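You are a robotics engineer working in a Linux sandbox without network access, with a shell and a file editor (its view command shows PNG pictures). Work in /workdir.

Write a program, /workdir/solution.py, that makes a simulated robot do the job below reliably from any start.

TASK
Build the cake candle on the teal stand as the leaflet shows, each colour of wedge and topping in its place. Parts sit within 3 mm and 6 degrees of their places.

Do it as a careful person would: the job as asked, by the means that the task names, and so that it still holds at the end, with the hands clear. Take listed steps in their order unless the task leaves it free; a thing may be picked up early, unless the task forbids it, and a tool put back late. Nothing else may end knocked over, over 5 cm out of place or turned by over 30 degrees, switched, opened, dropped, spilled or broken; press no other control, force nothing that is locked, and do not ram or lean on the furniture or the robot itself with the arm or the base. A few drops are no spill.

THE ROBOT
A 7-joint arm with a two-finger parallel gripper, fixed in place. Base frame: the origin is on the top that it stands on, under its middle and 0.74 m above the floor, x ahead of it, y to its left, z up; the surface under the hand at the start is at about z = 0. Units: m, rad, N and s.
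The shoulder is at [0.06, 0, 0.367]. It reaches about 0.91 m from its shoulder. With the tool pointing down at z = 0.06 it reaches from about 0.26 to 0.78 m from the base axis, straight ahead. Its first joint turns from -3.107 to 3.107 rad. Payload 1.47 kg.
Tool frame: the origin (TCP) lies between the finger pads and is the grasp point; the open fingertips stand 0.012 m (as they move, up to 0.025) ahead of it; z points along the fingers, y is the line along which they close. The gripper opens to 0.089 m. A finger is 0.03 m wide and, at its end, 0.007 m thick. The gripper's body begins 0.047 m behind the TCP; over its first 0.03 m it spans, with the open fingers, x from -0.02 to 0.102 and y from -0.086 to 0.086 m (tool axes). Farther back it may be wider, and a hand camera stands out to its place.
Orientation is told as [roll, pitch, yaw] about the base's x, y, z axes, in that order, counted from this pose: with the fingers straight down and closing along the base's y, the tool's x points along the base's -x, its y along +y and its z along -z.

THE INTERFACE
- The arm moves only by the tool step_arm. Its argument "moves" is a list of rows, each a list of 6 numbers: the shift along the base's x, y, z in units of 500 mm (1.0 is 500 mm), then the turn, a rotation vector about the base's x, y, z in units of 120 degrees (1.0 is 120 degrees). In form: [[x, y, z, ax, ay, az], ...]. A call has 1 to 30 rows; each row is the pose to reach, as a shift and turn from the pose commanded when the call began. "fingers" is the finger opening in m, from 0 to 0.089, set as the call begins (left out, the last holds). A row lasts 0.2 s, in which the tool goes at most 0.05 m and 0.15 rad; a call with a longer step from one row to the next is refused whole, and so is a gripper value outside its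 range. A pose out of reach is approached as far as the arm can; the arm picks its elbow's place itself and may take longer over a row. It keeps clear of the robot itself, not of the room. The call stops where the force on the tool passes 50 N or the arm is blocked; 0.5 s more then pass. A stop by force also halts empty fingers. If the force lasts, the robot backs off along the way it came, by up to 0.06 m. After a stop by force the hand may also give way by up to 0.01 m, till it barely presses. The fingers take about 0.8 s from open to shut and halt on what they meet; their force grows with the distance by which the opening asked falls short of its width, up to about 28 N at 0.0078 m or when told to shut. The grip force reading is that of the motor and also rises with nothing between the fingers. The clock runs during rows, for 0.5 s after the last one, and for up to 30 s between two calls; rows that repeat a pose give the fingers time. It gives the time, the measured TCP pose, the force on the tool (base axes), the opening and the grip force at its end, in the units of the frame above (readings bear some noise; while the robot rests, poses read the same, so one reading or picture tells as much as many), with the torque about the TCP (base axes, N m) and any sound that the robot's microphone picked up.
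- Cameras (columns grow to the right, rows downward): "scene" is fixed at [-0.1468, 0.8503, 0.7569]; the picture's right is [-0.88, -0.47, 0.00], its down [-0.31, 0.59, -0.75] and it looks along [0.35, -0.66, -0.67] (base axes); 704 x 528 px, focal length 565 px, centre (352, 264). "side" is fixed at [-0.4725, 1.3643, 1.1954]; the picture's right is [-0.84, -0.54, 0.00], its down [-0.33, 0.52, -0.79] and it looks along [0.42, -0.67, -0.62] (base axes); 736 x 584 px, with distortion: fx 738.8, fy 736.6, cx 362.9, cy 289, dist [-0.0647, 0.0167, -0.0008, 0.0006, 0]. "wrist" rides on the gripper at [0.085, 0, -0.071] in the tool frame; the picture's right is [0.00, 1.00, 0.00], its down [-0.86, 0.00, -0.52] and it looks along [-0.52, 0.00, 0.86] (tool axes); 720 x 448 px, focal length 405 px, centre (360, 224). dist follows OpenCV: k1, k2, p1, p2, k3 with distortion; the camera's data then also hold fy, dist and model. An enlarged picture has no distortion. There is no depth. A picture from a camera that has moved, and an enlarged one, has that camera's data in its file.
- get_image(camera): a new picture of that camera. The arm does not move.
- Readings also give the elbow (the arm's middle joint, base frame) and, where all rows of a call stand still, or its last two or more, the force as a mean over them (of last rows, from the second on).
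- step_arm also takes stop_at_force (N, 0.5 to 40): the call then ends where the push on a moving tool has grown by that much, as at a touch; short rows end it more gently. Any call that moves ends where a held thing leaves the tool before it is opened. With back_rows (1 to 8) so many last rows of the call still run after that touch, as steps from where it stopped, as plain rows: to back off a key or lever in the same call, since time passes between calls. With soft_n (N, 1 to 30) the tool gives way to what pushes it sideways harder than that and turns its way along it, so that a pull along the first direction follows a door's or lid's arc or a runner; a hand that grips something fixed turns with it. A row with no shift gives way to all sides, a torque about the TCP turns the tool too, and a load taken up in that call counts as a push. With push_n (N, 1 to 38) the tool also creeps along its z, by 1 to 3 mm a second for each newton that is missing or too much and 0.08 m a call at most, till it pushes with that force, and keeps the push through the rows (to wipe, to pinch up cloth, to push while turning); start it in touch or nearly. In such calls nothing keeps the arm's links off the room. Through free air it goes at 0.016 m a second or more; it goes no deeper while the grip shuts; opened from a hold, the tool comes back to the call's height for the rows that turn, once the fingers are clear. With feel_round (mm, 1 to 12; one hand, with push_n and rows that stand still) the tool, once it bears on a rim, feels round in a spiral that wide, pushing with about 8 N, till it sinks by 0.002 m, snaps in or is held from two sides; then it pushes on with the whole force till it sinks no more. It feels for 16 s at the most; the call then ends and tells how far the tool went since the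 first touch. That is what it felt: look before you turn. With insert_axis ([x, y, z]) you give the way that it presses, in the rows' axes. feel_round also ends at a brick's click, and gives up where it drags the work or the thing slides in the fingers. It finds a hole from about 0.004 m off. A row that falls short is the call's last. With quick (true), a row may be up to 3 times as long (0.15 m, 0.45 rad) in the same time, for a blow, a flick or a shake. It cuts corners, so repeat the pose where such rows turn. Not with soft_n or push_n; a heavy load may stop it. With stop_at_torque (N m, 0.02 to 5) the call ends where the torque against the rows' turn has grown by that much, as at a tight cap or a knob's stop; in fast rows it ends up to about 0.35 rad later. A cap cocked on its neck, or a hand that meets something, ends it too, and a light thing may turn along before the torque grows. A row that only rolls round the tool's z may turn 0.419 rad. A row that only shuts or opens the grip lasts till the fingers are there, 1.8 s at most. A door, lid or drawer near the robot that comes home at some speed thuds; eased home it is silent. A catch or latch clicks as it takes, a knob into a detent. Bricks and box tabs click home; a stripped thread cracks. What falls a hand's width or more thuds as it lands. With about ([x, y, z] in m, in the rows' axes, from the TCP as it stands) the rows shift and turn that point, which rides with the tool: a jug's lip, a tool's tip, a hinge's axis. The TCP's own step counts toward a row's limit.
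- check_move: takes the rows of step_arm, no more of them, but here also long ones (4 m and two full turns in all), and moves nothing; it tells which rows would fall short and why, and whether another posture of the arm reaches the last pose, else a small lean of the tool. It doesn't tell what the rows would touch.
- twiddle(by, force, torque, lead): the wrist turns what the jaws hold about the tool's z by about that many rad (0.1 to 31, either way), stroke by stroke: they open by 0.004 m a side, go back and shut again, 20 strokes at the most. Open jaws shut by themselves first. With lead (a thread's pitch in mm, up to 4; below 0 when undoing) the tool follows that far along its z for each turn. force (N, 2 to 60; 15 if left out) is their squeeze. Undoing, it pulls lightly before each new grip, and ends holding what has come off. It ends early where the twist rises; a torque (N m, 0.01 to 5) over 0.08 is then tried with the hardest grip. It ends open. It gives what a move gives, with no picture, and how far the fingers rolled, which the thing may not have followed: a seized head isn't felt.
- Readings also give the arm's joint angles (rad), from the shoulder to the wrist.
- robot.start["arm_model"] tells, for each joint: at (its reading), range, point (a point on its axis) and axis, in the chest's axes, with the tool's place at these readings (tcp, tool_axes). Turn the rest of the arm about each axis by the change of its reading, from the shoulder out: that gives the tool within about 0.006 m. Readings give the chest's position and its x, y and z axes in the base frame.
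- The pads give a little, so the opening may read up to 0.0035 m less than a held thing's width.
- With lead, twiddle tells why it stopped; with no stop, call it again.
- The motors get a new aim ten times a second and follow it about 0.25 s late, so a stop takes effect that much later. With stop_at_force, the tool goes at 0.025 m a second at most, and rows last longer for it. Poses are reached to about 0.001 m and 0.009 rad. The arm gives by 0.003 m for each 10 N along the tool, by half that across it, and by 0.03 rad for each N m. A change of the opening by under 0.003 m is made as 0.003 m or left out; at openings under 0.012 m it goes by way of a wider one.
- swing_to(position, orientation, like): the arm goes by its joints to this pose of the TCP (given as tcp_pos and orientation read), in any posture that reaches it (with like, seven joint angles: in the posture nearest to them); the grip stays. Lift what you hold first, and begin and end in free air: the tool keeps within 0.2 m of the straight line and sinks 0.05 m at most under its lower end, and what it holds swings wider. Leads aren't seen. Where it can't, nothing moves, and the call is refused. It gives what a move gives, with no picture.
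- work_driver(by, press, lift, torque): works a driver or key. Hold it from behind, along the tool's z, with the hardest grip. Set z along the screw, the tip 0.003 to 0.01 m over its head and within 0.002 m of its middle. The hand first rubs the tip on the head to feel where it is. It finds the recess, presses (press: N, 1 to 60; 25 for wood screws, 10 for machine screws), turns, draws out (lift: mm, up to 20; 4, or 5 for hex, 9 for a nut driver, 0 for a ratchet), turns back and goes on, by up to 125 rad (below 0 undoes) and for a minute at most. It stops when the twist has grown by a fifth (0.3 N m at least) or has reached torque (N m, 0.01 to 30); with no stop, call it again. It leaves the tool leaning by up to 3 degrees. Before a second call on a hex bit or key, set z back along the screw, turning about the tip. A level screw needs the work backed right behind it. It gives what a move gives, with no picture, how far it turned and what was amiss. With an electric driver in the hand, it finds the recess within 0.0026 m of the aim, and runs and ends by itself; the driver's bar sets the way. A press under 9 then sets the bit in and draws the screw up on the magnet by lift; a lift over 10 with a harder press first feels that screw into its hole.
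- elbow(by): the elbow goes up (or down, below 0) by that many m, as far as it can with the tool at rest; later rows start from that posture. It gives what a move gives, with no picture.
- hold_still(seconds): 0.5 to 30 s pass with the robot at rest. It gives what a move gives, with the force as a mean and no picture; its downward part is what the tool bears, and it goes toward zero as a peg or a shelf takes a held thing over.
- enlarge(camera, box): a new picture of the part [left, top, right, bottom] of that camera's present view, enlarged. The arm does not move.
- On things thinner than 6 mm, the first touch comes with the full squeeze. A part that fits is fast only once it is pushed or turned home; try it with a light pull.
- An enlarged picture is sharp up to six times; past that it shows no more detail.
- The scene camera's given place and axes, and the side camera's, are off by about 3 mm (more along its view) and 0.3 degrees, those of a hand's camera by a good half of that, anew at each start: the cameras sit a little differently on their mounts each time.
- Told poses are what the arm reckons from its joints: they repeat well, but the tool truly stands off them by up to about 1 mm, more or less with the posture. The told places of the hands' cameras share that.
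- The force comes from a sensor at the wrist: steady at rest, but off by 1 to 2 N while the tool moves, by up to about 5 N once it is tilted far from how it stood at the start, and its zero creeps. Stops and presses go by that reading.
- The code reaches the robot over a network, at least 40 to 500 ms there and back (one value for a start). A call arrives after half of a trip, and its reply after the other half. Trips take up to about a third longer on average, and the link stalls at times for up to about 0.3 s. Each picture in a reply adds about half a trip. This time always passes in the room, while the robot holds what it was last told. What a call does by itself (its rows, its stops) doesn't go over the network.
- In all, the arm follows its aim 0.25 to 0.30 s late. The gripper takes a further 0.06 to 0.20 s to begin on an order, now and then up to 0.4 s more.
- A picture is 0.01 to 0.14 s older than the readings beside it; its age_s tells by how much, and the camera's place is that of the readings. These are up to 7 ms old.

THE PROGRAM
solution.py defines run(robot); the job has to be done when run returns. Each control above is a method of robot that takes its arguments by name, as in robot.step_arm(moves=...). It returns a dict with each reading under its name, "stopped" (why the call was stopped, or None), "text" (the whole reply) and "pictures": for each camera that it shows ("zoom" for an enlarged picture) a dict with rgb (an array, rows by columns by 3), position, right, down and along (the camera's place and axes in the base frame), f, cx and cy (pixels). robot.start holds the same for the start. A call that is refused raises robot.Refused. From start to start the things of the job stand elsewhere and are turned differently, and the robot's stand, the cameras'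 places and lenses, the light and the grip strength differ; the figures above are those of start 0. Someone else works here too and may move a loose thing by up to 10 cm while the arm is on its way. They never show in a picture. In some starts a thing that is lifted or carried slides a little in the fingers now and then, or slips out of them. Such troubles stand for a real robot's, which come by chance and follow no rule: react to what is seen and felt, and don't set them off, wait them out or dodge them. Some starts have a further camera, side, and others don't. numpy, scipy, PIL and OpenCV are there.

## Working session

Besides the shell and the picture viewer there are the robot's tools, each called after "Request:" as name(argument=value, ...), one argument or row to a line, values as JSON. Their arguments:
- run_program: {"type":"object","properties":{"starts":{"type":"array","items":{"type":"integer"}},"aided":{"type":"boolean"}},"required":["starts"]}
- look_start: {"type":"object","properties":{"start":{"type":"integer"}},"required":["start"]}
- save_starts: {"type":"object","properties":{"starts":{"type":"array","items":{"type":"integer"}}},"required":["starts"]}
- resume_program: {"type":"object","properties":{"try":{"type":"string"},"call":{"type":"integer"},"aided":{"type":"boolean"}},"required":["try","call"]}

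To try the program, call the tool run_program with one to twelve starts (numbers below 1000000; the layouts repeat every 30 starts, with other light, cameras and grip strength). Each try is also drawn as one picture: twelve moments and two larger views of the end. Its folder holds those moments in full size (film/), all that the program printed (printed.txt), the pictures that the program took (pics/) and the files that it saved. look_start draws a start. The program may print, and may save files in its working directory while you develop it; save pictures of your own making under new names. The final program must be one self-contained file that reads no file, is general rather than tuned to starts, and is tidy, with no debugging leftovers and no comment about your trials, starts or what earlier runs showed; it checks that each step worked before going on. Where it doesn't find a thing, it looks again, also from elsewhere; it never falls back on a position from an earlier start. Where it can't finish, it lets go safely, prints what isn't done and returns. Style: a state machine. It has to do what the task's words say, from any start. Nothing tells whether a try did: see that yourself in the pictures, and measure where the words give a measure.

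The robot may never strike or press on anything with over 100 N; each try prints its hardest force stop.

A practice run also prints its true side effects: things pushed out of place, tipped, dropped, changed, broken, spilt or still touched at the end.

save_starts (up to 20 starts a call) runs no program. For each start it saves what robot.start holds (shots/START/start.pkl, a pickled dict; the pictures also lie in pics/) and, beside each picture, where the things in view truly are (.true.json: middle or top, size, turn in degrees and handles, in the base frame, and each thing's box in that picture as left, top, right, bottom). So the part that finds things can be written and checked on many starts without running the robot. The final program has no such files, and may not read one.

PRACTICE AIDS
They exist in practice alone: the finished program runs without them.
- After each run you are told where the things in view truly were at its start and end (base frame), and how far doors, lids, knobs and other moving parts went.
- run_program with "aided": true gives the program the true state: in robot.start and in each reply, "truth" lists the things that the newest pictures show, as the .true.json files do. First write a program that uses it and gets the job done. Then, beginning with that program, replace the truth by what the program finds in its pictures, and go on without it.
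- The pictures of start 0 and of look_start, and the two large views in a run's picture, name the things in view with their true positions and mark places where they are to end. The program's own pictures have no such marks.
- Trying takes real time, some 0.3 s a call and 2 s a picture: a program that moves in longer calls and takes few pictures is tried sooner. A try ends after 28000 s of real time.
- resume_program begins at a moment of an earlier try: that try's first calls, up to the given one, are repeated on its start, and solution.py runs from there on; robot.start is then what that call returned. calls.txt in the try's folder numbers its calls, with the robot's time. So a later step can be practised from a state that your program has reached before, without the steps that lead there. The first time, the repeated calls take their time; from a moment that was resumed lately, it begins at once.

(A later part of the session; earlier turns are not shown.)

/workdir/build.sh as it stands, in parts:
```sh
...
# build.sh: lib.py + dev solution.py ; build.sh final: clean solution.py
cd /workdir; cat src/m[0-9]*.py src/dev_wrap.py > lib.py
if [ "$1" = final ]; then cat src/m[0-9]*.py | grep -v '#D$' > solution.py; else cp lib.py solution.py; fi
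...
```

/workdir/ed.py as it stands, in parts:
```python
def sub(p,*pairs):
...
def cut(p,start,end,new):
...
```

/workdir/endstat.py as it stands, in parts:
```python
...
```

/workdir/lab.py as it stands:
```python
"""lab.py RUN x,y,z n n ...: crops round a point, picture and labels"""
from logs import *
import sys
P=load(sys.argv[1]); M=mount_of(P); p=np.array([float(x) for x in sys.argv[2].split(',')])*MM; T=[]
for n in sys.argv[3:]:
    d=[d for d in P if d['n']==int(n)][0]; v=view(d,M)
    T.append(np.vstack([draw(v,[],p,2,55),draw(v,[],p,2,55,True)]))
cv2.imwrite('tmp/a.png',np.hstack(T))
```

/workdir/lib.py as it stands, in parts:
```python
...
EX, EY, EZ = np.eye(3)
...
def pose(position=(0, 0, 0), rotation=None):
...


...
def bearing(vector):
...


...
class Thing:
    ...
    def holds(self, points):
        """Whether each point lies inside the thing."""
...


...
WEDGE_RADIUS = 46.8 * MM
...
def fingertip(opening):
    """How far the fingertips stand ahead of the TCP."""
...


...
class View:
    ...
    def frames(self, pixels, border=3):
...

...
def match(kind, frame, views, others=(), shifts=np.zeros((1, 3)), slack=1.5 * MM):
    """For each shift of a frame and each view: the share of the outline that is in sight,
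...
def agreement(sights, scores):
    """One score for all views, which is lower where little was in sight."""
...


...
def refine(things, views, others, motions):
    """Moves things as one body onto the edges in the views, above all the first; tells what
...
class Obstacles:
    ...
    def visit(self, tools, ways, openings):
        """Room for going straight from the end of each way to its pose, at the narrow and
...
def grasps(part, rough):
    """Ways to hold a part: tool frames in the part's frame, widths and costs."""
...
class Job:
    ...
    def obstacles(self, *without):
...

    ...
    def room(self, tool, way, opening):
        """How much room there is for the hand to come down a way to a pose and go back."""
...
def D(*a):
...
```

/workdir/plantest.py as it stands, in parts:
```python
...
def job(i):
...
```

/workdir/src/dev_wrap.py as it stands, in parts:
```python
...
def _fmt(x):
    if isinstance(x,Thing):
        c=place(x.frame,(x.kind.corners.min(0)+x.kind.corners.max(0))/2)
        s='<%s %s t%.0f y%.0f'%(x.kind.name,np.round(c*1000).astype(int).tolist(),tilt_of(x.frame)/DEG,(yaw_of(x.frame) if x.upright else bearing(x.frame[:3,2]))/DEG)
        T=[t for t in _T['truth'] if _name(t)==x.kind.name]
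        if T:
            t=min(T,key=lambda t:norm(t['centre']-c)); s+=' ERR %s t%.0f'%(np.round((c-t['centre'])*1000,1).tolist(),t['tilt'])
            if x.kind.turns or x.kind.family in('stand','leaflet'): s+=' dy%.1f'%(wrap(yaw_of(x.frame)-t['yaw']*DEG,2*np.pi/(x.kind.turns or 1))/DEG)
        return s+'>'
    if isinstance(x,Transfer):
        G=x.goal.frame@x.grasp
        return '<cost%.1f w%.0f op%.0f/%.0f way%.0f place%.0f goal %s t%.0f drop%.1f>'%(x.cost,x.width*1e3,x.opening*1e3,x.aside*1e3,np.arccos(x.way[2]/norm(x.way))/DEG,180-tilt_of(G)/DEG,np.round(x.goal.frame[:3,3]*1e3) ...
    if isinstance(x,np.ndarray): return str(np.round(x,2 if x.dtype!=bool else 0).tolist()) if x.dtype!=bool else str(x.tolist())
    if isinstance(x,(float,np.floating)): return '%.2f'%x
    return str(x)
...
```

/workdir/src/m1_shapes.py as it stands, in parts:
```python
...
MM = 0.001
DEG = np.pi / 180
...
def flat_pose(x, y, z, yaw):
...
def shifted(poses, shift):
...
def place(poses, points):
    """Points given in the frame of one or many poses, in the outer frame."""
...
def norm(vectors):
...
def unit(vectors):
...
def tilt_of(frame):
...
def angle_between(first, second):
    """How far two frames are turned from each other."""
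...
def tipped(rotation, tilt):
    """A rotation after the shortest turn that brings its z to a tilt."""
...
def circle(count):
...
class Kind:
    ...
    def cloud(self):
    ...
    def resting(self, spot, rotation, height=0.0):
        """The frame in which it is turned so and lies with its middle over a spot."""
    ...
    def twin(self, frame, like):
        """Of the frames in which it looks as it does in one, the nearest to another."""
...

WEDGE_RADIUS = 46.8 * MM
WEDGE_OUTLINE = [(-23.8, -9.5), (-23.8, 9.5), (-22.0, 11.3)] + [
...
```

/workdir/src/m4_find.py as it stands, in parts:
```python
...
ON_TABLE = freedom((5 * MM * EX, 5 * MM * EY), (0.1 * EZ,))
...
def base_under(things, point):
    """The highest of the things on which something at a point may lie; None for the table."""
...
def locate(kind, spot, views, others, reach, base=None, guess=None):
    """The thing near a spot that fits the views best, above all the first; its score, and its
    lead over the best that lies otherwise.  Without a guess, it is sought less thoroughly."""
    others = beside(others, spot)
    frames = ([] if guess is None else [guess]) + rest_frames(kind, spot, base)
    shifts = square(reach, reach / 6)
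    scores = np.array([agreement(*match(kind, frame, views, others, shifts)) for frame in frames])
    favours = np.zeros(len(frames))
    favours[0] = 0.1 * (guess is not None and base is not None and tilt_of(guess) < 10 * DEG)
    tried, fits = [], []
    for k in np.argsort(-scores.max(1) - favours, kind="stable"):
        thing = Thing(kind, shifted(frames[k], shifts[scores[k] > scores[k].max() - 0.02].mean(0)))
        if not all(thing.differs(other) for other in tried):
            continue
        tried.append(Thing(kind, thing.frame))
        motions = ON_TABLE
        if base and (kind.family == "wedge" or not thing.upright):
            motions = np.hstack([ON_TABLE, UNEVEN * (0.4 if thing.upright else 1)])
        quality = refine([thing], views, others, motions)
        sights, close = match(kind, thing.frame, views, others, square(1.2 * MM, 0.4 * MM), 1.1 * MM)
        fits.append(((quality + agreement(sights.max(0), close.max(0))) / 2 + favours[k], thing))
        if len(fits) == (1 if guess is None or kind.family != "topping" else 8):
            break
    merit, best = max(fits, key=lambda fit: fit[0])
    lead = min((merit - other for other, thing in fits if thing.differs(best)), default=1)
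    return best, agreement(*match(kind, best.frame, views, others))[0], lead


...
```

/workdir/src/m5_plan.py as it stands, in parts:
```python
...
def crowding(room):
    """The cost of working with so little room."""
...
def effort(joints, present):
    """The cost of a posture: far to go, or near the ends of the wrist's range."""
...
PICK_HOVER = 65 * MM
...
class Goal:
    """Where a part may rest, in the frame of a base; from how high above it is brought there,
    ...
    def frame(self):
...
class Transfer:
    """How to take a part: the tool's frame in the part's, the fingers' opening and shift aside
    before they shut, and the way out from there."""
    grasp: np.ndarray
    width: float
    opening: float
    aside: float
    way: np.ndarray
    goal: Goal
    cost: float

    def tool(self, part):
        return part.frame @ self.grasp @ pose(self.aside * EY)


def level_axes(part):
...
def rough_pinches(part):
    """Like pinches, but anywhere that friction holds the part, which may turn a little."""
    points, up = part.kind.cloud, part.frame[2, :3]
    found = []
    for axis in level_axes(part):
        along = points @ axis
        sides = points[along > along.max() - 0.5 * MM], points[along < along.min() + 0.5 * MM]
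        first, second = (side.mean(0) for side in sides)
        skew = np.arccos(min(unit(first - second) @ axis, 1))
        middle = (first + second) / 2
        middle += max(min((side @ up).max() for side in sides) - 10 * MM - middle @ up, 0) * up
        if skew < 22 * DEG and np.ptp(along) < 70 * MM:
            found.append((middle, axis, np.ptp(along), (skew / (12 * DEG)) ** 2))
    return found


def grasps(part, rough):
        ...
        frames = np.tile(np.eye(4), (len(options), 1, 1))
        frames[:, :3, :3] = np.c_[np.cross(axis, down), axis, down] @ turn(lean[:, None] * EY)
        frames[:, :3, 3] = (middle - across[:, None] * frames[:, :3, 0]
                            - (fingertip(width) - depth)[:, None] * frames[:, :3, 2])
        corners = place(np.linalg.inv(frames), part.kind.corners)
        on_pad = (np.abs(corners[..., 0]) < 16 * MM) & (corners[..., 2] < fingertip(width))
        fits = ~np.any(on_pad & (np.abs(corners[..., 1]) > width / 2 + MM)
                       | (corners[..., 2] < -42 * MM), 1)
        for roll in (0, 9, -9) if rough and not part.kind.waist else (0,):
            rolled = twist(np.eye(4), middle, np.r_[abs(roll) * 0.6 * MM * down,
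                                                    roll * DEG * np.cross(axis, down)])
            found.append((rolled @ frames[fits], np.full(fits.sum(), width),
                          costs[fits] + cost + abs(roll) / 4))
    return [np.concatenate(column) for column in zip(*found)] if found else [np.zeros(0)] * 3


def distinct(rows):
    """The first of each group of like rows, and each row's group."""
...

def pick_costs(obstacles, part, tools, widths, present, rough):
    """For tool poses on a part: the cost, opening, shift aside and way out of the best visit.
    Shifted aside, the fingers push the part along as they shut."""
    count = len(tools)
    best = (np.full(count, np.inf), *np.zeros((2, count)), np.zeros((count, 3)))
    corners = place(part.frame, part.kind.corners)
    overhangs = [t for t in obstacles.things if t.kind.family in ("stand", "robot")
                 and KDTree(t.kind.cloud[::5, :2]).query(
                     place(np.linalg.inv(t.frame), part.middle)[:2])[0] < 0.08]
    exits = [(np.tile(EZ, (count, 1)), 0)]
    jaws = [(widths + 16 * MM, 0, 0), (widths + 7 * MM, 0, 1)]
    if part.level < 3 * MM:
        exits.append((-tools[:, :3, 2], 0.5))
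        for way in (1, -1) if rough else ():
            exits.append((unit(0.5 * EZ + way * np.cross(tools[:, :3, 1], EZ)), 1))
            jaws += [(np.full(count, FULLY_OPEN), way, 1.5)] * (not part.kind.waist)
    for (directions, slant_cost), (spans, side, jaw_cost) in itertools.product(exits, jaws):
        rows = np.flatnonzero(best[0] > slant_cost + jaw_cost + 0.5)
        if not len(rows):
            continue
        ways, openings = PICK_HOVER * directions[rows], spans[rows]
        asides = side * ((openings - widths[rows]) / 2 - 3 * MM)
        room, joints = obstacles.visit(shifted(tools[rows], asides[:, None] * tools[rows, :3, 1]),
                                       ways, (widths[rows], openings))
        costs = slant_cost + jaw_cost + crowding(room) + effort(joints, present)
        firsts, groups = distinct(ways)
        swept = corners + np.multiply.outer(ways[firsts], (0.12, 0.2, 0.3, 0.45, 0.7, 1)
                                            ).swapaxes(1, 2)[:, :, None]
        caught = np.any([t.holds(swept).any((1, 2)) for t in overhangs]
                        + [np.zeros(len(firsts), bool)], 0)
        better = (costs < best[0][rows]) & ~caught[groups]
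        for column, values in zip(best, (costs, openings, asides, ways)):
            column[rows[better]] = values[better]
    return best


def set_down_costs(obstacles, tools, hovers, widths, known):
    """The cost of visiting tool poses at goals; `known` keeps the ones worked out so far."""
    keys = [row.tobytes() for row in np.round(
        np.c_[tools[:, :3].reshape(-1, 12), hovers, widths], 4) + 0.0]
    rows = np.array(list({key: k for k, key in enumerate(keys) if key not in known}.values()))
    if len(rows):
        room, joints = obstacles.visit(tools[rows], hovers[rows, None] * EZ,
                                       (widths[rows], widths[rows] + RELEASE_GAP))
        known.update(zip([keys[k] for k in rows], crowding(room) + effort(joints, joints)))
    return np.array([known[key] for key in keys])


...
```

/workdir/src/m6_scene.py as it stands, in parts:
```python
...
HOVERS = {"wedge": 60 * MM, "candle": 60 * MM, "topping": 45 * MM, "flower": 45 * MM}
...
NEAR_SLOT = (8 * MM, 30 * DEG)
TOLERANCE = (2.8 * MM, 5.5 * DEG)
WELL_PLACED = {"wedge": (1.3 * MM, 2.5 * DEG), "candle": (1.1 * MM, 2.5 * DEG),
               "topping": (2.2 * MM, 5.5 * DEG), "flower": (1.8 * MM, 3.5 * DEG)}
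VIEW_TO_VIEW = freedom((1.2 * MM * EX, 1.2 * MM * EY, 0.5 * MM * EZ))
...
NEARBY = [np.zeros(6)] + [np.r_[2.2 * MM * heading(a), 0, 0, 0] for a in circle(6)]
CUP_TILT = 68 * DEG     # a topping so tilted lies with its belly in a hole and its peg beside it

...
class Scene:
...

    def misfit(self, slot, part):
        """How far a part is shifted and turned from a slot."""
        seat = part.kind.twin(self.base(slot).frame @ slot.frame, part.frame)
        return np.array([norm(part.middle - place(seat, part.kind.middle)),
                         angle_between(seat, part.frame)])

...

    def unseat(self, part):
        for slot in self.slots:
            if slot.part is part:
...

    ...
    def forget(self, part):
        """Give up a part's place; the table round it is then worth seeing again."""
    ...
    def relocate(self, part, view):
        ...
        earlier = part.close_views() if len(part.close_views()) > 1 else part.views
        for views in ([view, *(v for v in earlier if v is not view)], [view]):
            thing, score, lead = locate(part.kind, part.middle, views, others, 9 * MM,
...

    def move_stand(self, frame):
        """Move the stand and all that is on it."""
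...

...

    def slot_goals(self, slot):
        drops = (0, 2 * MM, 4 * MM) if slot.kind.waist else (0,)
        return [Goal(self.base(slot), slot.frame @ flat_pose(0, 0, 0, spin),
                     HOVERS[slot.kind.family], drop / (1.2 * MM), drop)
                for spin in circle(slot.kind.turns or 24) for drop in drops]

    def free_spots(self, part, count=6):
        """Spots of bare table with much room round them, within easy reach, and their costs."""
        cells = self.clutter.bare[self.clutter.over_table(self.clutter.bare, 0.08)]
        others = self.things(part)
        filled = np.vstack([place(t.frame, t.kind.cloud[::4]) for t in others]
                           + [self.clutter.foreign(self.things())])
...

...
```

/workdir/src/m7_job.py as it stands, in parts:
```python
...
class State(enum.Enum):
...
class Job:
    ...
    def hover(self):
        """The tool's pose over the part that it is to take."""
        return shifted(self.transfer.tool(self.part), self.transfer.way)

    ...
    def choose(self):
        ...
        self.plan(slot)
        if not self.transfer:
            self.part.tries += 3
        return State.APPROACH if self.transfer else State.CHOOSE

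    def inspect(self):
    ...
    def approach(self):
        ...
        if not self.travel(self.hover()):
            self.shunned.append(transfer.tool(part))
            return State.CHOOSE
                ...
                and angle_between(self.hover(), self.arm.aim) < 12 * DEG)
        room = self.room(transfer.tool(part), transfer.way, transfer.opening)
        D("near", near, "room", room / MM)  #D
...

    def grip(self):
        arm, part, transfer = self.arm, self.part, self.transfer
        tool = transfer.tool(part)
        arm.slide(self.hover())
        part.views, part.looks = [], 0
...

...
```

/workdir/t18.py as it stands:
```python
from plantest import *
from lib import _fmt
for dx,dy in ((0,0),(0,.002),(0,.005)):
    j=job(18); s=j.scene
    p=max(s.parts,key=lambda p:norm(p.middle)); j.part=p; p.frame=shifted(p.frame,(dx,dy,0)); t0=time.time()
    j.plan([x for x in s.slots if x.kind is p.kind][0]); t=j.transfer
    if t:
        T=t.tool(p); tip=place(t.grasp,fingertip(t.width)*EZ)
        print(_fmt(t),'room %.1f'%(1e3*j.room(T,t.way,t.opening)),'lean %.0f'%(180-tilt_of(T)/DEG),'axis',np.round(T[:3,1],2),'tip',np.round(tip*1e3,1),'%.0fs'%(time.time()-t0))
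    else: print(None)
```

```bash
cd /workdir && python3 - <<'E'
from ed import *
sub('m5_plan.py','''        for roll in (0, 9, -9) if rough''','''        for side in (axis, -axis) if rough else ():
            contacts = place(np.linalg.inv(frames),
                             cloud[(cloud - middle) @ side > width / 2 - 0.8 * MM])
            fits &= np.any((np.abs(contacts[..., 0]) < 10.5 * MM)
                           & (contacts[..., 2] < fingertip(width) - 3 * MM), 1)
        for roll in (0, 9, -9) if rough''',
'''    found = []
    for (middle, line, width, cost), way in''','''    cloud, found = part.kind.cloud, []
    for (middle, line, width, cost), way in''')
sub('m4_find.py','''        quality = refine([thing], views, others, motions)
        sights''','''        quality = refine([thing], views, others, motions)
        if base and tilt_of(thing.frame) < 3.5 * DEG and kind.family == "wedge":
            thing.frame = kind.resting(thing.middle, tipped(thing.frame[:3, :3], 0), base.deck)
            refine([thing], views, others, ON_TABLE)
        sights''')
sub('m1_shapes.py','WEDGE_RADIUS = 46.8 * MM','WEDGE_RADIUS = 46.4 * MM')
cut('m6_scene.py','''        for views in ([view, *(v for v in earlier''','    def move_stand','''        fits = []
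        for views in ([view, *(v for v in earlier if v is not view)], [view]):
            thing, score, lead = locate(part.kind, part.middle, views, others, 9 * MM,
                                        base_under(others, part.middle), part.frame)
            here = agreement(*match(part.kind, thing.frame, [view], others))[0]
            D("relocate", len(views), round(score, 2), round(here, 2), round(lead, 2), thing)  #D
            if score > 0.42 and here > 0.25:
                fits.append((here + 0.25 * (len(views) > 1), thing.frame, views, lead))
            if len(views) == 1 or here > 0.7:
                break
        if not fits:
            self.forget(part)
            return False
        _, frame, part.views, part.lead = max(fits, key=lambda fit: fit[0])
        part.frame = part.kind.twin(frame, part.frame)
        return True

''')
cut('m6_scene.py','    def misfit(self','    def unseat','''    def due(self, slot):
        """The frame in which the leaflet shows a slot's part."""
        return (self.due(slot.carrier) if slot.carrier else self.stand.frame) @ slot.frame

    def misfit(self, slot, part):
        """How far a part is shifted and turned from a slot."""
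        due = part.kind.twin(self.due(slot), part.frame)
        return np.array([norm(part.middle - place(due, part.kind.middle)),
                         angle_between(due, part.frame)])

    def settle(self):
        """Work out which part is in which slot, and whether it sits well enough there."""
        for slot in self.slots:
            slot.part = next((part for part in self.parts if part.kind is slot.kind
                              and self.base(slot) and all(self.misfit(slot, part) < NEAR_SLOT)), None)
            if slot.part:
                slot.part.frame = slot.kind.twin(slot.part.frame, self.due(slot))
            limits = TOLERANCE if slot.done or slot.fills > 2 else WELL_PLACED[slot.kind.family]
            was = slot.done  #D
            slot.done = bool(slot.part) and all(self.misfit(slot, slot.part) < limits)
            if slot.part and not (was and slot.done): D("misfit", slot.done, self.misfit(slot, slot.part) / (MM, DEG), slot.part)  #D

''')
cut('m6_scene.py','    def slot_goals(','    def free_spots','''    def slot_goals(self, slot):
        """Goals in a slot, as near to the leaflet's place as the play of a peg or wick allows."""
        base = self.base(slot)
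        offset = (np.linalg.inv(base.frame) @ self.due(slot) - slot.frame)[:3, 3] * (1, 1, 0)
        seat = shifted(slot.frame, unit(offset) * min(norm(offset), PLAY))
        drops = (0, 2 * MM, 4 * MM) if slot.kind.waist else (0,)
        return [Goal(base, seat @ flat_pose(0, 0, 0, spin), HOVERS[slot.kind.family],
                     drop / (1.2 * MM), drop)
                for spin in circle(slot.kind.turns or 24) for drop in drops]

''')
sub('m6_scene.py','CUP_TILT = 68','PLAY = 0.6 * MM\nCUP_TILT = 68','"topping": (2.2 * MM, 5.5 * DEG), "flower": (1.8 * MM, 3.5 * DEG)}','"topping": (2.3 * MM, 5.5 * DEG), "flower": (1.8 * MM, 3.5 * DEG)}')
sub('m7_job.py','''        if not self.transfer:
            self.part.tries += 3
        return State.APPROACH if self.transfer else State.CHOOSE
''','''        if self.transfer:
            return State.APPROACH
        slot.tries += 2
        self.part.tries += 3
        return State.INSPECT
''')
E
./build.sh; python3 t18.py; python3 st.py 013_start95 '.' 240 262 | grep -v -- '^[0-9]* --' | cut -c1-170; python3 st.py 013_start106 'TOUCH|short|divert|plan|held' 200 470 | cut -c1-150 | head -60
```

```text
<cost11.0 w56 op63/0 way0 place46 goal [360, -480, 0] t0 drop0.0> room 2.0 lean 46 axis [ 0.46 -0.87  0.16] tip [-1.8  6.9 21.5] 53s
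<cost12.3 w56 op63/0 way0 place46 goal [360, -480, 0] t0 drop0.0> room 0.7 lean 46 axis [ 0.46 -0.87  0.16] tip [-1.8  6.9 21.5] 47s
None
241 cake 0.70 [0.38,0.23,-0.67] <stand [424,113,17] t0 y-135 ERR [0.5,-0.1,-0.7] t0 dy0.3>
241 cake 0.78 [-0.07,0.1,-0.52] <stand [425,113,17] t0 y-135 ERR [0.6,-0.0,-0.5] t0 dy0.3>
241 relocate 1 0.93 0.07 <str [388,151,78] t0 y-90 ERR [-0.4,0.3,-1.2] t0>
241 misfit True [0.6,0.0] <str [388,151,78] t0 y135 ERR [-0.4,0.3,-1.2] t0>
245 relocate 3 0.70 0.06 <sw [480,-107,11] t128 y-45 ERR [-0.2,-0.4,-0.1] t128>
249 relocate 4 0.71 0.10 <sw [480,-106,11] t128 y-42 ERR [-0.2,0.6,-0.1] t128>
249 plan <sw [480,-106,11] t128 y-42 ERR [-0.2,0.6,-0.1] t128> 3 None <cost12.2 w23 op39 place35 goal [464,318,12] t93>
253 relocate 4 0.61 0.12 <sw [480,-108,11] t128 y-42 ERR [0.1,-0.5,-0.1] t128>
253 near True room 1.11
256 TOUCHED 3.23
261 relocate 1 0.78 0.08 <sw [479,-106,11] t128 y-42 ERR [-1.2,0.7,-0.1] t128>
209 plan <str [464,156,13] t122 y-5 ERR [-1.1,1.2,1.0] t122> 1 None <cost13.7 w23 op39 place74 goal [417,42,22] t68>
215 TOUCHED 7.11
226 plan <str [464,156,13] t122 y-6 ERR [-1.2,0.8,1.0] t122> 1 None <cost0.9 w23 op39 place10 goal [69,467,22] t122>
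239 held 0.91 <str [81,458,61] t122 y-36 ERR [-2.0,0.7,1.9] t121> [-0.12,-0.22,-2.71] 0.40
242 short 1.31 [0.25,0.28,1.31]
248 plan <str [81,456,13] t122 y-21 ERR [-0.7,1.3,1.0] t122> 1 None <cost9.5 w23 op39 place44 goal [393,254,21] t68>
261 held 0.72 <str [409,258,73] t68 y12 ERR [0.1,0.8,0.8] t70> [0.4,0.6,0.44] 2.98
264 short 1.57 [0.23,0.56,1.57]
273 plan <blu [342,92,13] t127 y-37 ERR [-0.5,0.7,0.8] t127> 5 None <cost11.5 w20 op36 place35 goal [102,454,8] t82>
284 held 0.71 <blu [87,456,54] t82 y176 ERR [-0.7,0.2,0.5] t83> [0.86,1.06,0.97] 3.32
287 short -0.18 [-0.01,0.01,-0.18]
296 plan <blu [89,456,10] t82 y173 ERR [-0.6,1.0,0.6] t82> 5 <cost6.9 w20 op36 place83 goal [296,335,61] t1> None
309 held 0.74 <blu [296,336,120] t1 y135 ERR [-0.4,0.5,1.4] t1> [1.29,-0.37,0.66] 0.46
312 short 1.35 [0.1,-0.07,1.35]
319 plan <str [385,440,18] t0 y1 ERR [-1.2,0.7,-0.5] t0> 1 <cost0.9 w23 op39 place1 goal [218,381,62] t1> None
330 held 0.60 <str [218,382,125] t1 y-89 ERR [-0.1,0.6,0.7] t1> [-0.09,-0.32,-0.5] 0.43
333 short 0.36 [0.04,0.25,0.36]
341 plan <sw [501,72,16] t0 y1 ERR [-0.1,1.3,-0.5] t0> 3 <cost2.2 w23 op39 place1 goal [244,336,61] t1> None
351 held 0.38 <sw [245,337,122] t2 y90 ERR [-1.4,-0.2,-0.7] t3> [0.08,0.03,0.21] 0.52
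354 short -0.46 [0.28,-0.57,-0.46]
361 plan <sw [253,77,17] t0 y-2 ERR [1.1,-0.7,-0.5] t0> 9 <cost5.1 w23 op39 place19 goal [296,427,61] t1> None
374 held 0.43 <sw [296,429,125] t3 y-15 ERR [0.9,1.5,2.1] t1> [0.95,-1.25,-2.82] 2.21
377 short 1.76 [0.15,0.6,1.76]
388 plan <blu [366,-62,14] t0 y-0 ERR [-0.4,-1.1,0.7] t0> 11 <cost1.0 w20 op36 place1 goal [242,426,61] t1> None
400 held 0.69 <blu [241,426,119] t1 y45 ERR [0.5,-1.1,0.1] t0> [0.12,-0.05,-0.0] 0.36
403 short 0.39 [-0.04,-0.15,0.39]
410 plan <str [412,257,29] t70 y1 ERR [0.6,1.7,-0.1] t75> 7 <cost5.6 w23 op39 place69 goal [323,380,61] t1> None
427 held 0.46 <str [321,380,127] t1 y150 ERR [-0.8,0.5,-2.3] t1> [3.42,-0.19,0.97] 0.31
430 short 1.10 [0.3,0.58,1.1]
434 plan <flower [223,-26,7] t0 y-6 ERR [-0.8,0.7,-0.5] t0 dy7.4> 13 <cost4.2 w35 op51 way20 place20 goal [268,380,99] t0> None
446 held 0.63 <flower [268,381,151] t1 y-92 ERR [-0.3,1.6,0.8] t0 dy-1.0> [-0.58,-0.23,-0.61] 2.69
449 short 0.28 [0.3,0.26,0.28]
```

```bash
cd /workdir && cat > t18b.py <<'E'
from plantest import *
j=job(18); s=j.scene
p=max(s.parts,key=lambda p:norm(p.middle)); j.part=p
ob=j.obstacles(p); frames,widths,costs=grasps(p,True); tools=p.frame@frames
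keep=(tools[:,0,2]>.4); tools=tools[keep]; widths=widths[keep]; costs=costs[keep]; frames=frames[keep]
for op,side in ((widths+.007,0),(widths*0+.089,1),(widths*0+.089,-1)):
    T=shifted(tools,(side*((op-widths)/2-.003))[:,None]*tools[:,:3,1]); room,J=ob.visit(T,np.tile(.065*EZ,(len(T),1)),(widths,op))
    print(side,[(round(180-tilt_of(T[k])/DEG),round(bearing(T[k][:3,1])/DEG),round(T[k][2,1]*57),round(room[k]*1e3,1).item(),round(costs[k],1).item()) for k in np.argsort(-room)[[0,1,2,3,5,8,12,20]]])
E
python3 t18b.py
```

```text
0 [(60, -62, 9, 3.7, 10.4), (60, -62, 9, 3.2, 9.9), (46, -62, 9, 2.0, 6.4), (60, -77, -9, 0.5, 10.3), (33, -92, -9, 0.3, 4.0), (27, -92, -9, 0.3, 6.0), (27, 73, 9, 0.1, 6.5), (33, -92, -9, 0.0, 3.4)]
1 [(46, -122, -9, 1.5, 8.9), (46, -92, -9, 0.7, 7.5), (46, -122, -9, 0.4, 8.3), (39, 133, -9, 0.3, 5.6), (38, -92, 0, 0.3, 4.6), (27, -62, 9, 0.2, 6.6), (46, -122, -9, 0.1, 8.3), (38, -92, 0, 0.0, 4.0)]
-1 [(45, 88, 0, 0.3, 4.5), (45, 88, 0, 0.3, 4.5), (39, -47, 9, 0.3, 5.6), (38, 88, 0, 0.3, 4.6), (39, 58, 9, 0.2, 6.0), (60, -62, -9, 0.2, 8.0), (27, 88, -9, 0.1, 6.0), (45, 118, 0, -0.0, 4.0)]
```

```bash
cd /workdir && python3 - <<'E'
from ed import *
cut('m5_plan.py','def pick_costs(','def set_down_costs(','''def pick_costs(obstacles, part, tools, widths, present, rough):
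    """For tool poses on a part: the cost, opening and way out of the best visit."""
    count = len(tools)
    best = (np.full(count, np.inf), np.zeros(count), np.zeros((count, 3)))
    corners = place(part.frame, part.kind.corners)
    overhangs = [t for t in obstacles.things if t.kind.family in ("stand", "robot")
                 and KDTree(t.kind.cloud[::5, :2]).query(
                     place(np.linalg.inv(t.frame), part.middle)[:2])[0] < 0.08]
    exits = [(np.tile(EZ, (count, 1)), 0)]
    if part.level < 3 * MM:
        exits.append((-tools[:, :3, 2], 0.5))
        exits += [(unit(0.5 * EZ + way * np.cross(tools[:, :3, 1], EZ)), 1)
                  for way in (1, -1) if rough]
    for (directions, exit_cost), (gap, gap_cost) in itertools.product(exits, ((16, 0), (7, 1))):
        rows = np.flatnonzero(best[0] > exit_cost + gap_cost + 0.5)
        if not len(rows):
            continue
        ways, openings = PICK_HOVER * directions[rows], widths[rows] + gap * MM
        room, joints = obstacles.visit(tools[rows], ways, (widths[rows], openings))
        costs = exit_cost + gap_cost + crowding(room) + effort(joints, present)
        firsts, groups = distinct(ways)
        swept = corners + np.multiply.outer(ways[firsts], (0.12, 0.2, 0.3, 0.45, 0.7, 1)
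                                            ).swapaxes(1, 2)[:, :, None]
        caught = np.any([t.holds(swept).any((1, 2)) for t in overhangs]
                        + [np.zeros(len(firsts), bool)], 0)
        better = (costs < best[0][rows]) & ~caught[groups]
        for column, values in zip(best, (costs, openings, ways)):
            column[rows[better]] = values[better]
    return best


''')
sub('m5_plan.py','''the tool's frame in the part's, the fingers' opening and shift aside
    before they shut, and the way out from there."""''','''the tool's frame in the part's, and the way out from there."""''','    aside: float\n','',
'''
    def tool(self, part):
        return part.frame @ self.grasp @ pose(self.aside * EY)
''','')
sub('m7_job.py','shifted(self.transfer.tool(self.part), self.transfer.way)','shifted(self.part.frame @ self.transfer.grasp, self.transfer.way)',
'self.shunned.append(transfer.tool(part))','self.shunned.append(part.frame @ transfer.grasp)',
'self.room(transfer.tool(part), ','self.room(part.frame @ transfer.grasp, ',
'tool = transfer.tool(part)\n','tool = part.frame @ transfer.grasp\n')
sub('dev_wrap.py',"'<cost%.1f w%.0f op%.0f/%.0f way","'<cost%.1f w%.0f op%.0f way","x.opening*1e3,x.aside*1e3,np.arccos","x.opening*1e3,np.arccos")
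E
./build.sh; python3 plantest.py 0 2>&1 | tail -5
free -m | head -2
```

```text
0 ALL yello t0: c8.3 pick45 place45 op16 way0 ->stand t0 d0 1s
   cream t0: c4.3 pick9 place9 op16 way10 ->brown t0 d0 4s
   blueb t0: c3.3 pick20 place19 op16 way0 ->yello t0 d0 4s
               total        used        free      shared  buff/cache   available
Mem:            3984         381        3467          13         365        3603
```

Request:
run_program(
  starts=[138,93,96,97,104,109,90,99],
  aided=true,
)

```text
start 138: the program ran to its end; ended at 502 s after 156 calls; force stops 0; side effects: none; picture: runs/014_start138/film.png
truly, at the start (base frame, m): pink wax cake wedge middle [0.439, -0.333, 0.024], turned -61.0 degrees; wax strawberry middle [0.656, -0.397, 0.018], turned -9.0 degrees; brown wax cake wedge middle [0.354, -0.09, 0.024], turned -76.0 degrees; wax cream swirl middle [0.43, 0.064, 0.017], turned -12.0 degrees; yellow wax cake wedge middle [0.323, -0.337, 0.024], turned 36.0 degrees; wax blueberry middle [0.57, -0.177, 0.009], turned -51.0 degrees; pink wax cake wedge middle [0.697, -0.3, 0.024], turned -144.0 degrees; wax strawberry middle [0.616, -0.344, 0.018], turned -143.0 degrees; brown wax cake wedge middle [0.257, 0.048, 0.024], turned 116.0 degrees; wax cream swirl middle [0.526, -0.319, 0.017], turned -138.0 degrees; yellow wax cake wedge middle [0.87, -0.22, 0.024], turned 88.0 degrees; wax blueberry middle [0.566, -0.27, 0.013], turned -3.0 degrees; cream centre candle middle [0.332, 0.149, 0.045], turned -139.0 degrees; purple wax flower middle [0.375, -0.243, 0.007], turned -163.0 degrees; leaflet middle [0.718, 0.025, 0.133], turned -48.0 degrees; green dinner candle middle [0.236, 0.16, 0.067], turned -45.0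 degrees
truly, at the end (base frame, m): pink wax cake wedge middle [0.455, -0.21, 0.054], turned -136.0 degrees; wax strawberry middle [0.656, -0.397, 0.018], turned -9.0 degrees; brown wax cake wedge middle [0.475, -0.132, 0.054], turned 105.0 degrees; wax cream swirl middle [0.43, 0.064, 0.017], turned -12.0 degrees; yellow wax cake wedge middle [0.532, -0.189, 0.054], turned -15.0 degrees; wax blueberry middle [0.57, -0.177, 0.009], turned -51.0 degrees; pink wax cake wedge middle [0.52, -0.143, 0.054], turned 45.0 degrees; wax strawberry middle [0.616, -0.344, 0.018], turned -143.0 degrees; brown wax cake wedge middle [0.501, -0.222, 0.054], turned -75.0 degrees; wax cream swirl middle [0.526, -0.319, 0.017], turned -138.0 degrees; yellow wax cake wedge middle [0.879, -0.212, 0.024], turned 109.0 degrees; wax blueberry middle [0.566, -0.27, 0.013], turned -3.0 degrees; cream centre candle middle [0.332, 0.149, 0.045], turned -139.0 degrees; purple wax flower middle [0.375, -0.243, 0.007], turned -163.0 degrees; teal cake stand middle [0.488, -0.177, 0.018], turned -45.0 degrees; leaflet middle [0.718, 0.025, 0.133], turned -48.0 degrees
Not done: a strawberry of step 5 is not in its place.
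Not done: a cream swirl of step 5 is not in its place.
Not done: a blueberry of step 5 is not in its place.
Not done: a strawberry of step 5 is not in its place.
Not done: a cream swirl of step 5 is not in its place.
Not done: a yellow wedge of step 3 is not in its place.
Not done: a blueberry of step 5 is not in its place.
Not done: a candle of step 4 is not in its place.
Not done: a flower of step 6 is not in its place.

start 93: the program ran to its end; ended at 844 s after 375 calls; force stops 0; side effects: none; picture: runs/014_start93/film.png
truly, at the start (base frame, m): pink wax cake wedge middle [0.468, 0.368, 0.024], turned -88.0 degrees; wax strawberry middle [0.503, 0.071, 0.012], turned -13.0 degrees; brown wax cake wedge middle [0.328, 0.31, 0.024], turned 20.0 degrees; wax cream swirl middle [0.639, 0.157, 0.017], turned -118.0 degrees; yellow wax cake wedge middle [0.628, 0.478, 0.024], turned 99.0 degrees; wax blueberry middle [0.407, -0.25, 0.013], turned 26.0 degrees; pink wax cake wedge middle [0.29, 0.173, 0.024], turned -101.0 degrees; wax strawberry middle [0.391, -0.043, 0.018], turned -48.0 degrees; brown wax cake wedge middle [0.634, 0.281, 0.024], turned -110.0 degrees; wax cream swirl middle [0.232, -0.1, 0.017], turned -170.0 degrees; yellow wax cake wedge middle [0.371, 0.039, 0.024], turned -122.0 degrees; wax blueberry middle [0.406, -0.179, 0.013], turned 133.0 degrees; cream centre candle middle [0.821, 0.282, 0.045], turned -116.0 degrees; purple wax flower middle [0.347, -0.079, 0.007], turned -39.0 degrees; teal cake stand middle [0.495, 0.184, 0.018], turned -135.0 degrees
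truly, at the end (base frame, m): pink wax cake wedge middle [0.462, 0.216, 0.054], turned 135.0 degrees; wax strawberry middle [0.458, 0.219, 0.079], turned 120.0 degrees; brown wax cake wedge middle [0.54, 0.196, 0.054], turned 15.0 degrees; wax cream swirl middle [0.546, 0.197, 0.078], turned 154.0 degrees; yellow wax cake wedge middle [0.507, 0.228, 0.054], turned 75.0 degrees; wax blueberry middle [0.483, 0.132, 0.074], turned -155.0 degrees; pink wax cake wedge middle [0.528, 0.151, 0.054], turned -45.0 degrees; wax strawberry middle [0.533, 0.147, 0.079], turned 42.0 degrees; brown wax cake wedge middle [0.449, 0.171, 0.054], turned -165.0 degrees; wax cream swirl middle [0.444, 0.169, 0.078], turned -139.0 degrees; yellow wax cake wedge middle [0.483, 0.139, 0.054], turned -105.0 degrees; wax blueberry middle [0.508, 0.234, 0.074], turned -78.0 degrees; cream centre candle middle [0.495, 0.183, 0.075], turned -70.0 degrees; purple wax flower middle [0.495, 0.184, 0.105], turned -138.0 degrees; teal cake stand middle [0.495, 0.184, 0.018], turned -135.0 degrees; leaflet middle [0.683, -0.03, 0.133], turned -132.0 degrees
The cake is built.

start 96: the program ran to its end; ended at 653 s after 327 calls; force stops 0; side effects: none; picture: runs/014_start96/film.png
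truly, at the start (base frame, m): pink wax cake wedge middle [0.102, 0.776, 0.024], turned -30.0 degrees; wax strawberry middle [0.428, 0.192, 0.018], turned 166.0 degrees; brown wax cake wedge middle [0.152, 0.273, 0.024], turned 58.0 degrees; wax cream swirl middle [0.475, 0.178, 0.017], turned -111.0 degrees; yellow wax cake wedge middle [0.274, 0.592, 0.024], turned -86.0 degrees; wax blueberry middle [0.367, 0.051, 0.013], turned -148.0 degrees; pink wax cake wedge middle [0.084, 0.401, 0.024], turned 121.0 degrees; wax strawberry middle [0.235, 0.256, 0.018], turned -18.0 degrees; brown wax cake wedge middle [0.25, 0.689, 0.024], turned -34.0 degrees; wax cream swirl middle [0.405, 0.095, 0.017], turned 71.0 degrees; yellow wax cake wedge middle [0.342, 0.492, 0.024], turned 1.0 degrees; wax blueberry middle [0.271, 0.267, 0.009], turned -93.0 degrees; cream centre candle middle [0.154, 0.592, 0.045], turned -143.0 degrees; purple wax flower middle [0.296, 0.156, 0.007], turned 87.0 degrees
truly, at the end (base frame, m): pink wax cake wedge middle [0.266, 0.43, 0.054], turned 0.0 degrees; wax strawberry middle [0.273, 0.43, 0.079], turned 166.0 degrees; brown wax cake wedge middle [0.243, 0.469, 0.054], turned 59.0 degrees; wax cream swirl middle [0.194, 0.385, 0.078], turned -111.0 degrees; yellow wax cake wedge middle [0.243, 0.39, 0.054], turned -60.0 degrees; wax blueberry middle [0.194, 0.475, 0.074], turned 48.0 degrees; pink wax cake wedge middle [0.174, 0.43, 0.054], turned 180.0 degrees; wax strawberry middle [0.167, 0.43, 0.079], turned -152.0 degrees; brown wax cake wedge middle [0.198, 0.39, 0.054], turned -120.0 degrees; wax cream swirl middle [0.246, 0.474, 0.078], turned 36.0 degrees; yellow wax cake wedge middle [0.197, 0.47, 0.054], turned 120.0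 degrees; wax blueberry middle [0.246, 0.384, 0.074], turned 31.0 degrees; cream centre candle middle [0.22, 0.43, 0.075], turned -113.0 degrees; purple wax flower middle [0.221, 0.429, 0.105], turned -89.0 degrees; teal cake stand middle [0.22, 0.43, 0.018], turned -90.0 degrees; topping rack middle [0.353, 0.265, 0.009], turned -90.0 degrees
The cake is built.

start 97: the program ran to its end; ended at 797 s after 408 calls; force stops 0; side effects: none; picture: runs/014_start97/film.png
truly, at the start (base frame, m): pink wax cake wedge middle [0.688, 0.416, 0.024], turned -145.0 degrees; wax strawberry middle [0.221, -0.176, 0.018], turned 85.0 degrees; brown wax cake wedge middle [0.366, -0.017, 0.024], turned -62.0 degrees; wax cream swirl middle [0.62, 0.073, 0.017], turned 180.0 degrees; yellow wax cake wedge middle [0.311, 0.199, 0.024], turned -157.0 degrees; wax blueberry middle [0.246, -0.267, 0.013], turned 17.0 degrees; pink wax cake wedge middle [0.223, -0.032, 0.024], turned 65.0 degrees; wax strawberry middle [0.465, -0.098, 0.018], turned 48.0 degrees; brown wax cake wedge middle [0.331, 0.381, 0.024], turned 152.0 degrees; wax cream swirl middle [0.39, -0.203, 0.011], turned -122.0 degrees; yellow wax cake wedge middle [0.265, 0.057, 0.024], turned -117.0 degrees; wax blueberry middle [0.532, 0.246, 0.013], turned 98.0 degrees; cream centre candle middle [0.598, 0.234, 0.045], turned -58.0 degrees; purple wax flower middle [0.565, 0.019, 0.007], turned 44.0 degrees; topping rack middle [0.382, -0.127, 0.009], turned -135.0 degrees; leaflet middle [0.639, -0.102, 0.133], turned -135.0 degrees
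truly, at the end (base frame, m): pink wax cake wedge middle [0.391, 0.147, 0.054], turned 135.0 degrees; wax strawberry middle [0.387, 0.15, 0.079], turned -101.0 degrees; brown wax cake wedge middle [0.469, 0.125, 0.054], turned 15.0 degrees; wax cream swirl middle [0.475, 0.126, 0.078], turned 121.0 degrees; yellow wax cake wedge middle [0.412, 0.068, 0.054], turned -105.0 degrees; wax blueberry middle [0.438, 0.163, 0.074], turned 3.0 degrees; pink wax cake wedge middle [0.457, 0.08, 0.054], turned -45.0 degrees; wax strawberry middle [0.462, 0.076, 0.079], turned 18.0 degrees; brown wax cake wedge middle [0.38, 0.102, 0.054], turned -165.0 degrees; wax cream swirl middle [0.374, 0.099, 0.078], turned 157.0 degrees; yellow wax cake wedge middle [0.436, 0.157, 0.054], turned 75.0 degrees; wax blueberry middle [0.411, 0.063, 0.074], turned 54.0 degrees; cream centre candle middle [0.425, 0.113, 0.075], turned -43.0 degrees; purple wax flower middle [0.425, 0.113, 0.105], turned 165.0 degrees; teal cake stand middle [0.424, 0.113, 0.018], turned -135.0 degrees; topping rack middle [0.382, -0.127, 0.009], turned -135.0 degrees
The yellow wedge slipped out of the fingers.
The cake is built.

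start 104: the program ran to its end; ended at 758 s after 332 calls; force stops 0; side effects: none; picture: runs/014_start104/film.png
truly, at the start (base frame, m): pink wax cake wedge middle [0.662, 0.02, 0.024], turned 84.0 degrees; wax strawberry middle [0.246, -0.42, 0.012], turned -58.0 degrees; brown wax cake wedge middle [0.483, -0.055, 0.024], turned 22.0 degrees; wax cream swirl middle [0.289, -0.298, 0.017], turned 35.0 degrees; yellow wax cake wedge middle [0.739, -0.456, 0.024], turned -155.0 degrees; wax blueberry middle [0.132, -0.553, 0.013], turned 107.0 degrees; pink wax cake wedge middle [0.134, -0.282, 0.024], turned 163.0 degrees; wax strawberry middle [0.371, -0.052, 0.018], turned -78.0 degrees; brown wax cake wedge middle [0.64, -0.157, 0.024], turned -104.0 degrees; wax cream swirl middle [0.146, -0.178, 0.017], turned -14.0 degrees; yellow wax cake wedge middle [0.256, -0.205, 0.024], turned 11.0 degrees; wax blueberry middle [0.413, -0.35, 0.013], turned 131.0 degrees; cream centre candle middle [0.559, -0.25, 0.045], turned 120.0 degrees; purple wax flower middle [0.186, -0.077, 0.007], turned -78.0 degrees; teal cake stand middle [0.43, -0.22, 0.018], turned 180.0 degrees; leaflet middle [0.463, -0.53, 0.133], turned 178.0 degrees
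truly, at the end (base frame, m): pink wax cake wedge middle [0.43, -0.267, 0.054], turned -91.0 degrees; wax strawberry middle [0.43, -0.169, 0.079], turned 7.0 degrees; brown wax cake wedge middle [0.47, -0.244, 0.054], turned -30.0 degrees; wax cream swirl middle [0.386, -0.194, 0.078], turned -160.0 degrees; yellow wax cake wedge middle [0.47, -0.197, 0.054], turned 30.0 degrees; wax blueberry middle [0.475, -0.194, 0.074], turned 2.0 degrees; pink wax cake wedge middle [0.43, -0.175, 0.054], turned 90.0 degrees; wax strawberry middle [0.429, -0.273, 0.079], turned -19.0 degrees; brown wax cake wedge middle [0.391, -0.198, 0.054], turned 150.0 degrees; wax cream swirl middle [0.146, -0.178, 0.017], turned -14.0 degrees; yellow wax cake wedge middle [0.389, -0.244, 0.054], turned -150.0 degrees; wax blueberry middle [0.383, -0.247, 0.074], turned 45.0 degrees; cream centre candle middle [0.429, -0.221, 0.075], turned 89.0 degrees; purple wax flower middle [0.186, -0.077, 0.007], turned -78.0 degrees; teal cake stand middle [0.43, -0.22, 0.018], turned 180.0 degrees; leaflet middle [0.463, -0.53, 0.133], turned 178.0 degrees
Not done: a cream swirl of step 5 is not in its place.
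Not done: a flower of step 6 is not in its place.

start 109: the program ran to its end; ended at 1106 s after 513 calls; force stops 0; side effects: none; picture: runs/014_start109/film.png
truly, at the start (base frame, m): pink wax cake wedge middle [0.678, 0.332, 0.024], turned 56.0 degrees; wax strawberry middle [0.402, 0.0, 0.018], turned 79.0 degrees; brown wax cake wedge middle [0.347, 0.156, 0.024], turned -32.0 degrees; wax cream swirl middle [0.631, 0.138, 0.017], turned -50.0 degrees; yellow wax cake wedge middle [0.424, 0.349, 0.024], turned 52.0 degrees; wax blueberry middle [0.447, -0.161, 0.013], turned 25.0 degrees; pink wax cake wedge middle [0.218, 0.081, 0.024], turned 125.0 degrees; wax strawberry middle [0.421, -0.015, 0.012], turned -55.0 degrees; brown wax cake wedge middle [0.72, 0.207, 0.024], turned 177.0 degrees; wax cream swirl middle [0.355, -0.218, 0.017], turned -132.0 degrees; yellow wax cake wedge middle [0.449, 0.098, 0.024], turned 87.0 degrees; wax blueberry middle [0.393, 0.235, 0.013], turned 117.0 degrees; cream centre candle middle [0.725, 0.505, 0.045], turned 140.0 degrees; purple wax flower middle [0.269, -0.032, 0.007], turned 110.0 degrees; teal cake stand middle [0.53, 0.219, 0.018], turned -135.0 degrees; topping rack middle [0.488, -0.021, 0.009], turned -135.0 degrees
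truly, at the end (base frame, m): pink wax cake wedge middle [0.498, 0.252, 0.054], turned 134.0 degrees; wax strawberry middle [0.568, 0.182, 0.079], turned 26.0 degrees; brown wax cake wedge middle [0.576, 0.231, 0.054], turned 16.0 degrees; wax cream swirl middle [0.581, 0.233, 0.078], turned 26.0 degrees; yellow wax cake wedge middle [0.542, 0.264, 0.054], turned 75.0 degrees; wax blueberry middle [0.517, 0.169, 0.074], turned -50.0 degrees; pink wax cake wedge middle [0.564, 0.187, 0.054], turned -45.0 degrees; wax strawberry middle [0.494, 0.256, 0.079], turned -61.0 degrees; brown wax cake wedge middle [0.484, 0.207, 0.054], turned -165.0 degrees; wax cream swirl middle [0.478, 0.206, 0.078], turned -84.0 degrees; yellow wax cake wedge middle [0.518, 0.174, 0.054], turned -105.0 degrees; wax blueberry middle [0.544, 0.27, 0.074], turned -140.0 degrees; cream centre candle middle [0.531, 0.219, 0.075], turned -126.0 degrees; purple wax flower middle [0.531, 0.219, 0.105], turned 164.0 degrees; teal cake stand middle [0.53, 0.219, 0.018], turned -135.0 degrees; topping rack middle [0.488, -0.021, 0.009], turned -135.0 degrees
The brown wedge slipped out of the fingers.
The cake is built.

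start 90: the program ran to its end; ended at 815 s after 376 calls; force stops 0; side effects: none; picture: runs/014_start90/film.png
truly, at the start (base frame, m): pink wax cake wedge middle [0.205, 0.555, 0.024], turned -121.0 degrees; wax strawberry middle [0.353, -0.01, 0.018], turned 162.0 degrees; brown wax cake wedge middle [0.356, 0.331, 0.024], turned -162.0 degrees; wax cream swirl middle [0.327, 0.406, 0.017], turned -137.0 degrees; yellow wax cake wedge middle [0.241, 0.337, 0.024], turned 123.0 degrees; wax blueberry middle [0.401, 0.255, 0.013], turned 154.0 degrees; pink wax cake wedge middle [0.558, -0.169, 0.024], turned -116.0 degrees; wax strawberry middle [0.435, 0.365, 0.018], turned 62.0 degrees; brown wax cake wedge middle [0.118, 0.262, 0.024], turned 116.0 degrees; wax cream swirl middle [0.236, -0.132, 0.017], turned -75.0 degrees; yellow wax cake wedge middle [0.33, -0.187, 0.024], turned -56.0 degrees; wax blueberry middle [0.267, 0.048, 0.013], turned -40.0 degrees; cream centre candle middle [0.34, 0.501, 0.045], turned 116.0 degrees; purple wax flower middle [0.187, -0.038, 0.007], turned -158.0 degrees; leaflet middle [0.574, 0.18, 0.133], turned -90.0 degrees; teal cake stand middle [0.27, 0.18, 0.018], turned -90.0 degrees
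truly, at the end (base frame, m): pink wax cake wedge middle [0.316, 0.18, 0.054], turned 0.0 degrees; wax strawberry middle [0.322, 0.18, 0.079], turned 43.0 degrees; brown wax cake wedge middle [0.294, 0.221, 0.054], turned 60.0 degrees; wax cream swirl middle [0.244, 0.135, 0.078], turned 117.0 degrees; yellow wax cake wedge middle [0.293, 0.141, 0.054], turned -60.0 degrees; wax blueberry middle [0.296, 0.136, 0.074], turned 167.0 degrees; pink wax cake wedge middle [0.224, 0.181, 0.054], turned 180.0 degrees; wax strawberry middle [0.218, 0.181, 0.079], turned 152.0 degrees; brown wax cake wedge middle [0.247, 0.14, 0.054], turned -120.0 degrees; wax cream swirl middle [0.296, 0.226, 0.078], turned 43.0 degrees; yellow wax cake wedge middle [0.247, 0.22, 0.054], turned 120.0 degrees; wax blueberry middle [0.244, 0.225, 0.074], turned 94.0 degrees; cream centre candle middle [0.269, 0.179, 0.075], turned 71.0 degrees; purple wax flower middle [0.269, 0.181, 0.105], turned -33.0 degrees; teal cake stand middle [0.27, 0.18, 0.018], turned -90.0 degrees; leaflet middle [0.574, 0.18, 0.133], turned -90.0 degrees
The cake is built.

start 99: the program ran to its end; ended at 885 s after 384 calls; force stops 0; side effects: none; picture: runs/014_start99/film.png
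truly, at the start (base frame, m): pink wax cake wedge middle [0.635, 0.083, 0.024], turned 46.0 degrees; wax strawberry middle [0.192, 0.008, 0.018], turned -35.0 degrees; brown wax cake wedge middle [0.308, 0.016, 0.024], turned 93.0 degrees; wax cream swirl middle [0.381, -0.11, 0.017], turned 120.0 degrees; yellow wax cake wedge middle [0.502, 0.269, 0.024], turned 158.0 degrees; wax blueberry middle [0.216, -0.217, 0.013], turned -156.0 degrees; pink wax cake wedge middle [0.449, -0.33, 0.024], turned 53.0 degrees; wax strawberry middle [0.263, -0.339, 0.018], turned -12.0 degrees; brown wax cake wedge middle [0.683, 0.188, 0.024], turned -101.0 degrees; wax cream swirl middle [0.405, -0.04, 0.017], turned 148.0 degrees; yellow wax cake wedge middle [0.381, 0.208, 0.024], turned -21.0 degrees; wax blueberry middle [0.338, -0.125, 0.013], turned -141.0 degrees; cream centre candle middle [0.609, 0.345, 0.045], turned 78.0 degrees; purple wax flower middle [0.276, 0.13, 0.007], turned 105.0 degrees; teal cake stand middle [0.46, 0.078, 0.018], turned -135.0 degrees
truly, at the end (base frame, m): pink wax cake wedge middle [0.426, 0.11, 0.054], turned 134.0 degrees; wax strawberry middle [0.423, 0.114, 0.079], turned 98.0 degrees; brown wax cake wedge middle [0.415, 0.066, 0.054], turned -165.0 degrees; wax cream swirl middle [0.41, 0.065, 0.078], turned 73.0 degrees; yellow wax cake wedge middle [0.471, 0.123, 0.054], turned 75.0 degrees; wax blueberry middle [0.472, 0.128, 0.074], turned -141.0 degrees; pink wax cake wedge middle [0.493, 0.045, 0.054], turned -44.0 degrees; wax strawberry middle [0.497, 0.042, 0.079], turned 95.0 degrees; brown wax cake wedge middle [0.503, 0.089, 0.054], turned 15.0 degrees; wax cream swirl middle [0.508, 0.091, 0.078], turned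 -77.0 degrees; yellow wax cake wedge middle [0.448, 0.033, 0.054], turned -105.0 degrees; wax blueberry middle [0.447, 0.027, 0.074], turned -110.0 degrees; cream centre candle middle [0.459, 0.077, 0.075], turned -122.0 degrees; purple wax flower middle [0.458, 0.078, 0.105], turned 165.0 degrees; teal cake stand middle [0.46, 0.078, 0.018], turned -135.0 degrees; leaflet middle [0.685, -0.118, 0.133], turned -135.0 degrees
There is no way to a place for the pink wedge - it is put straight down.
The cake is built.
```

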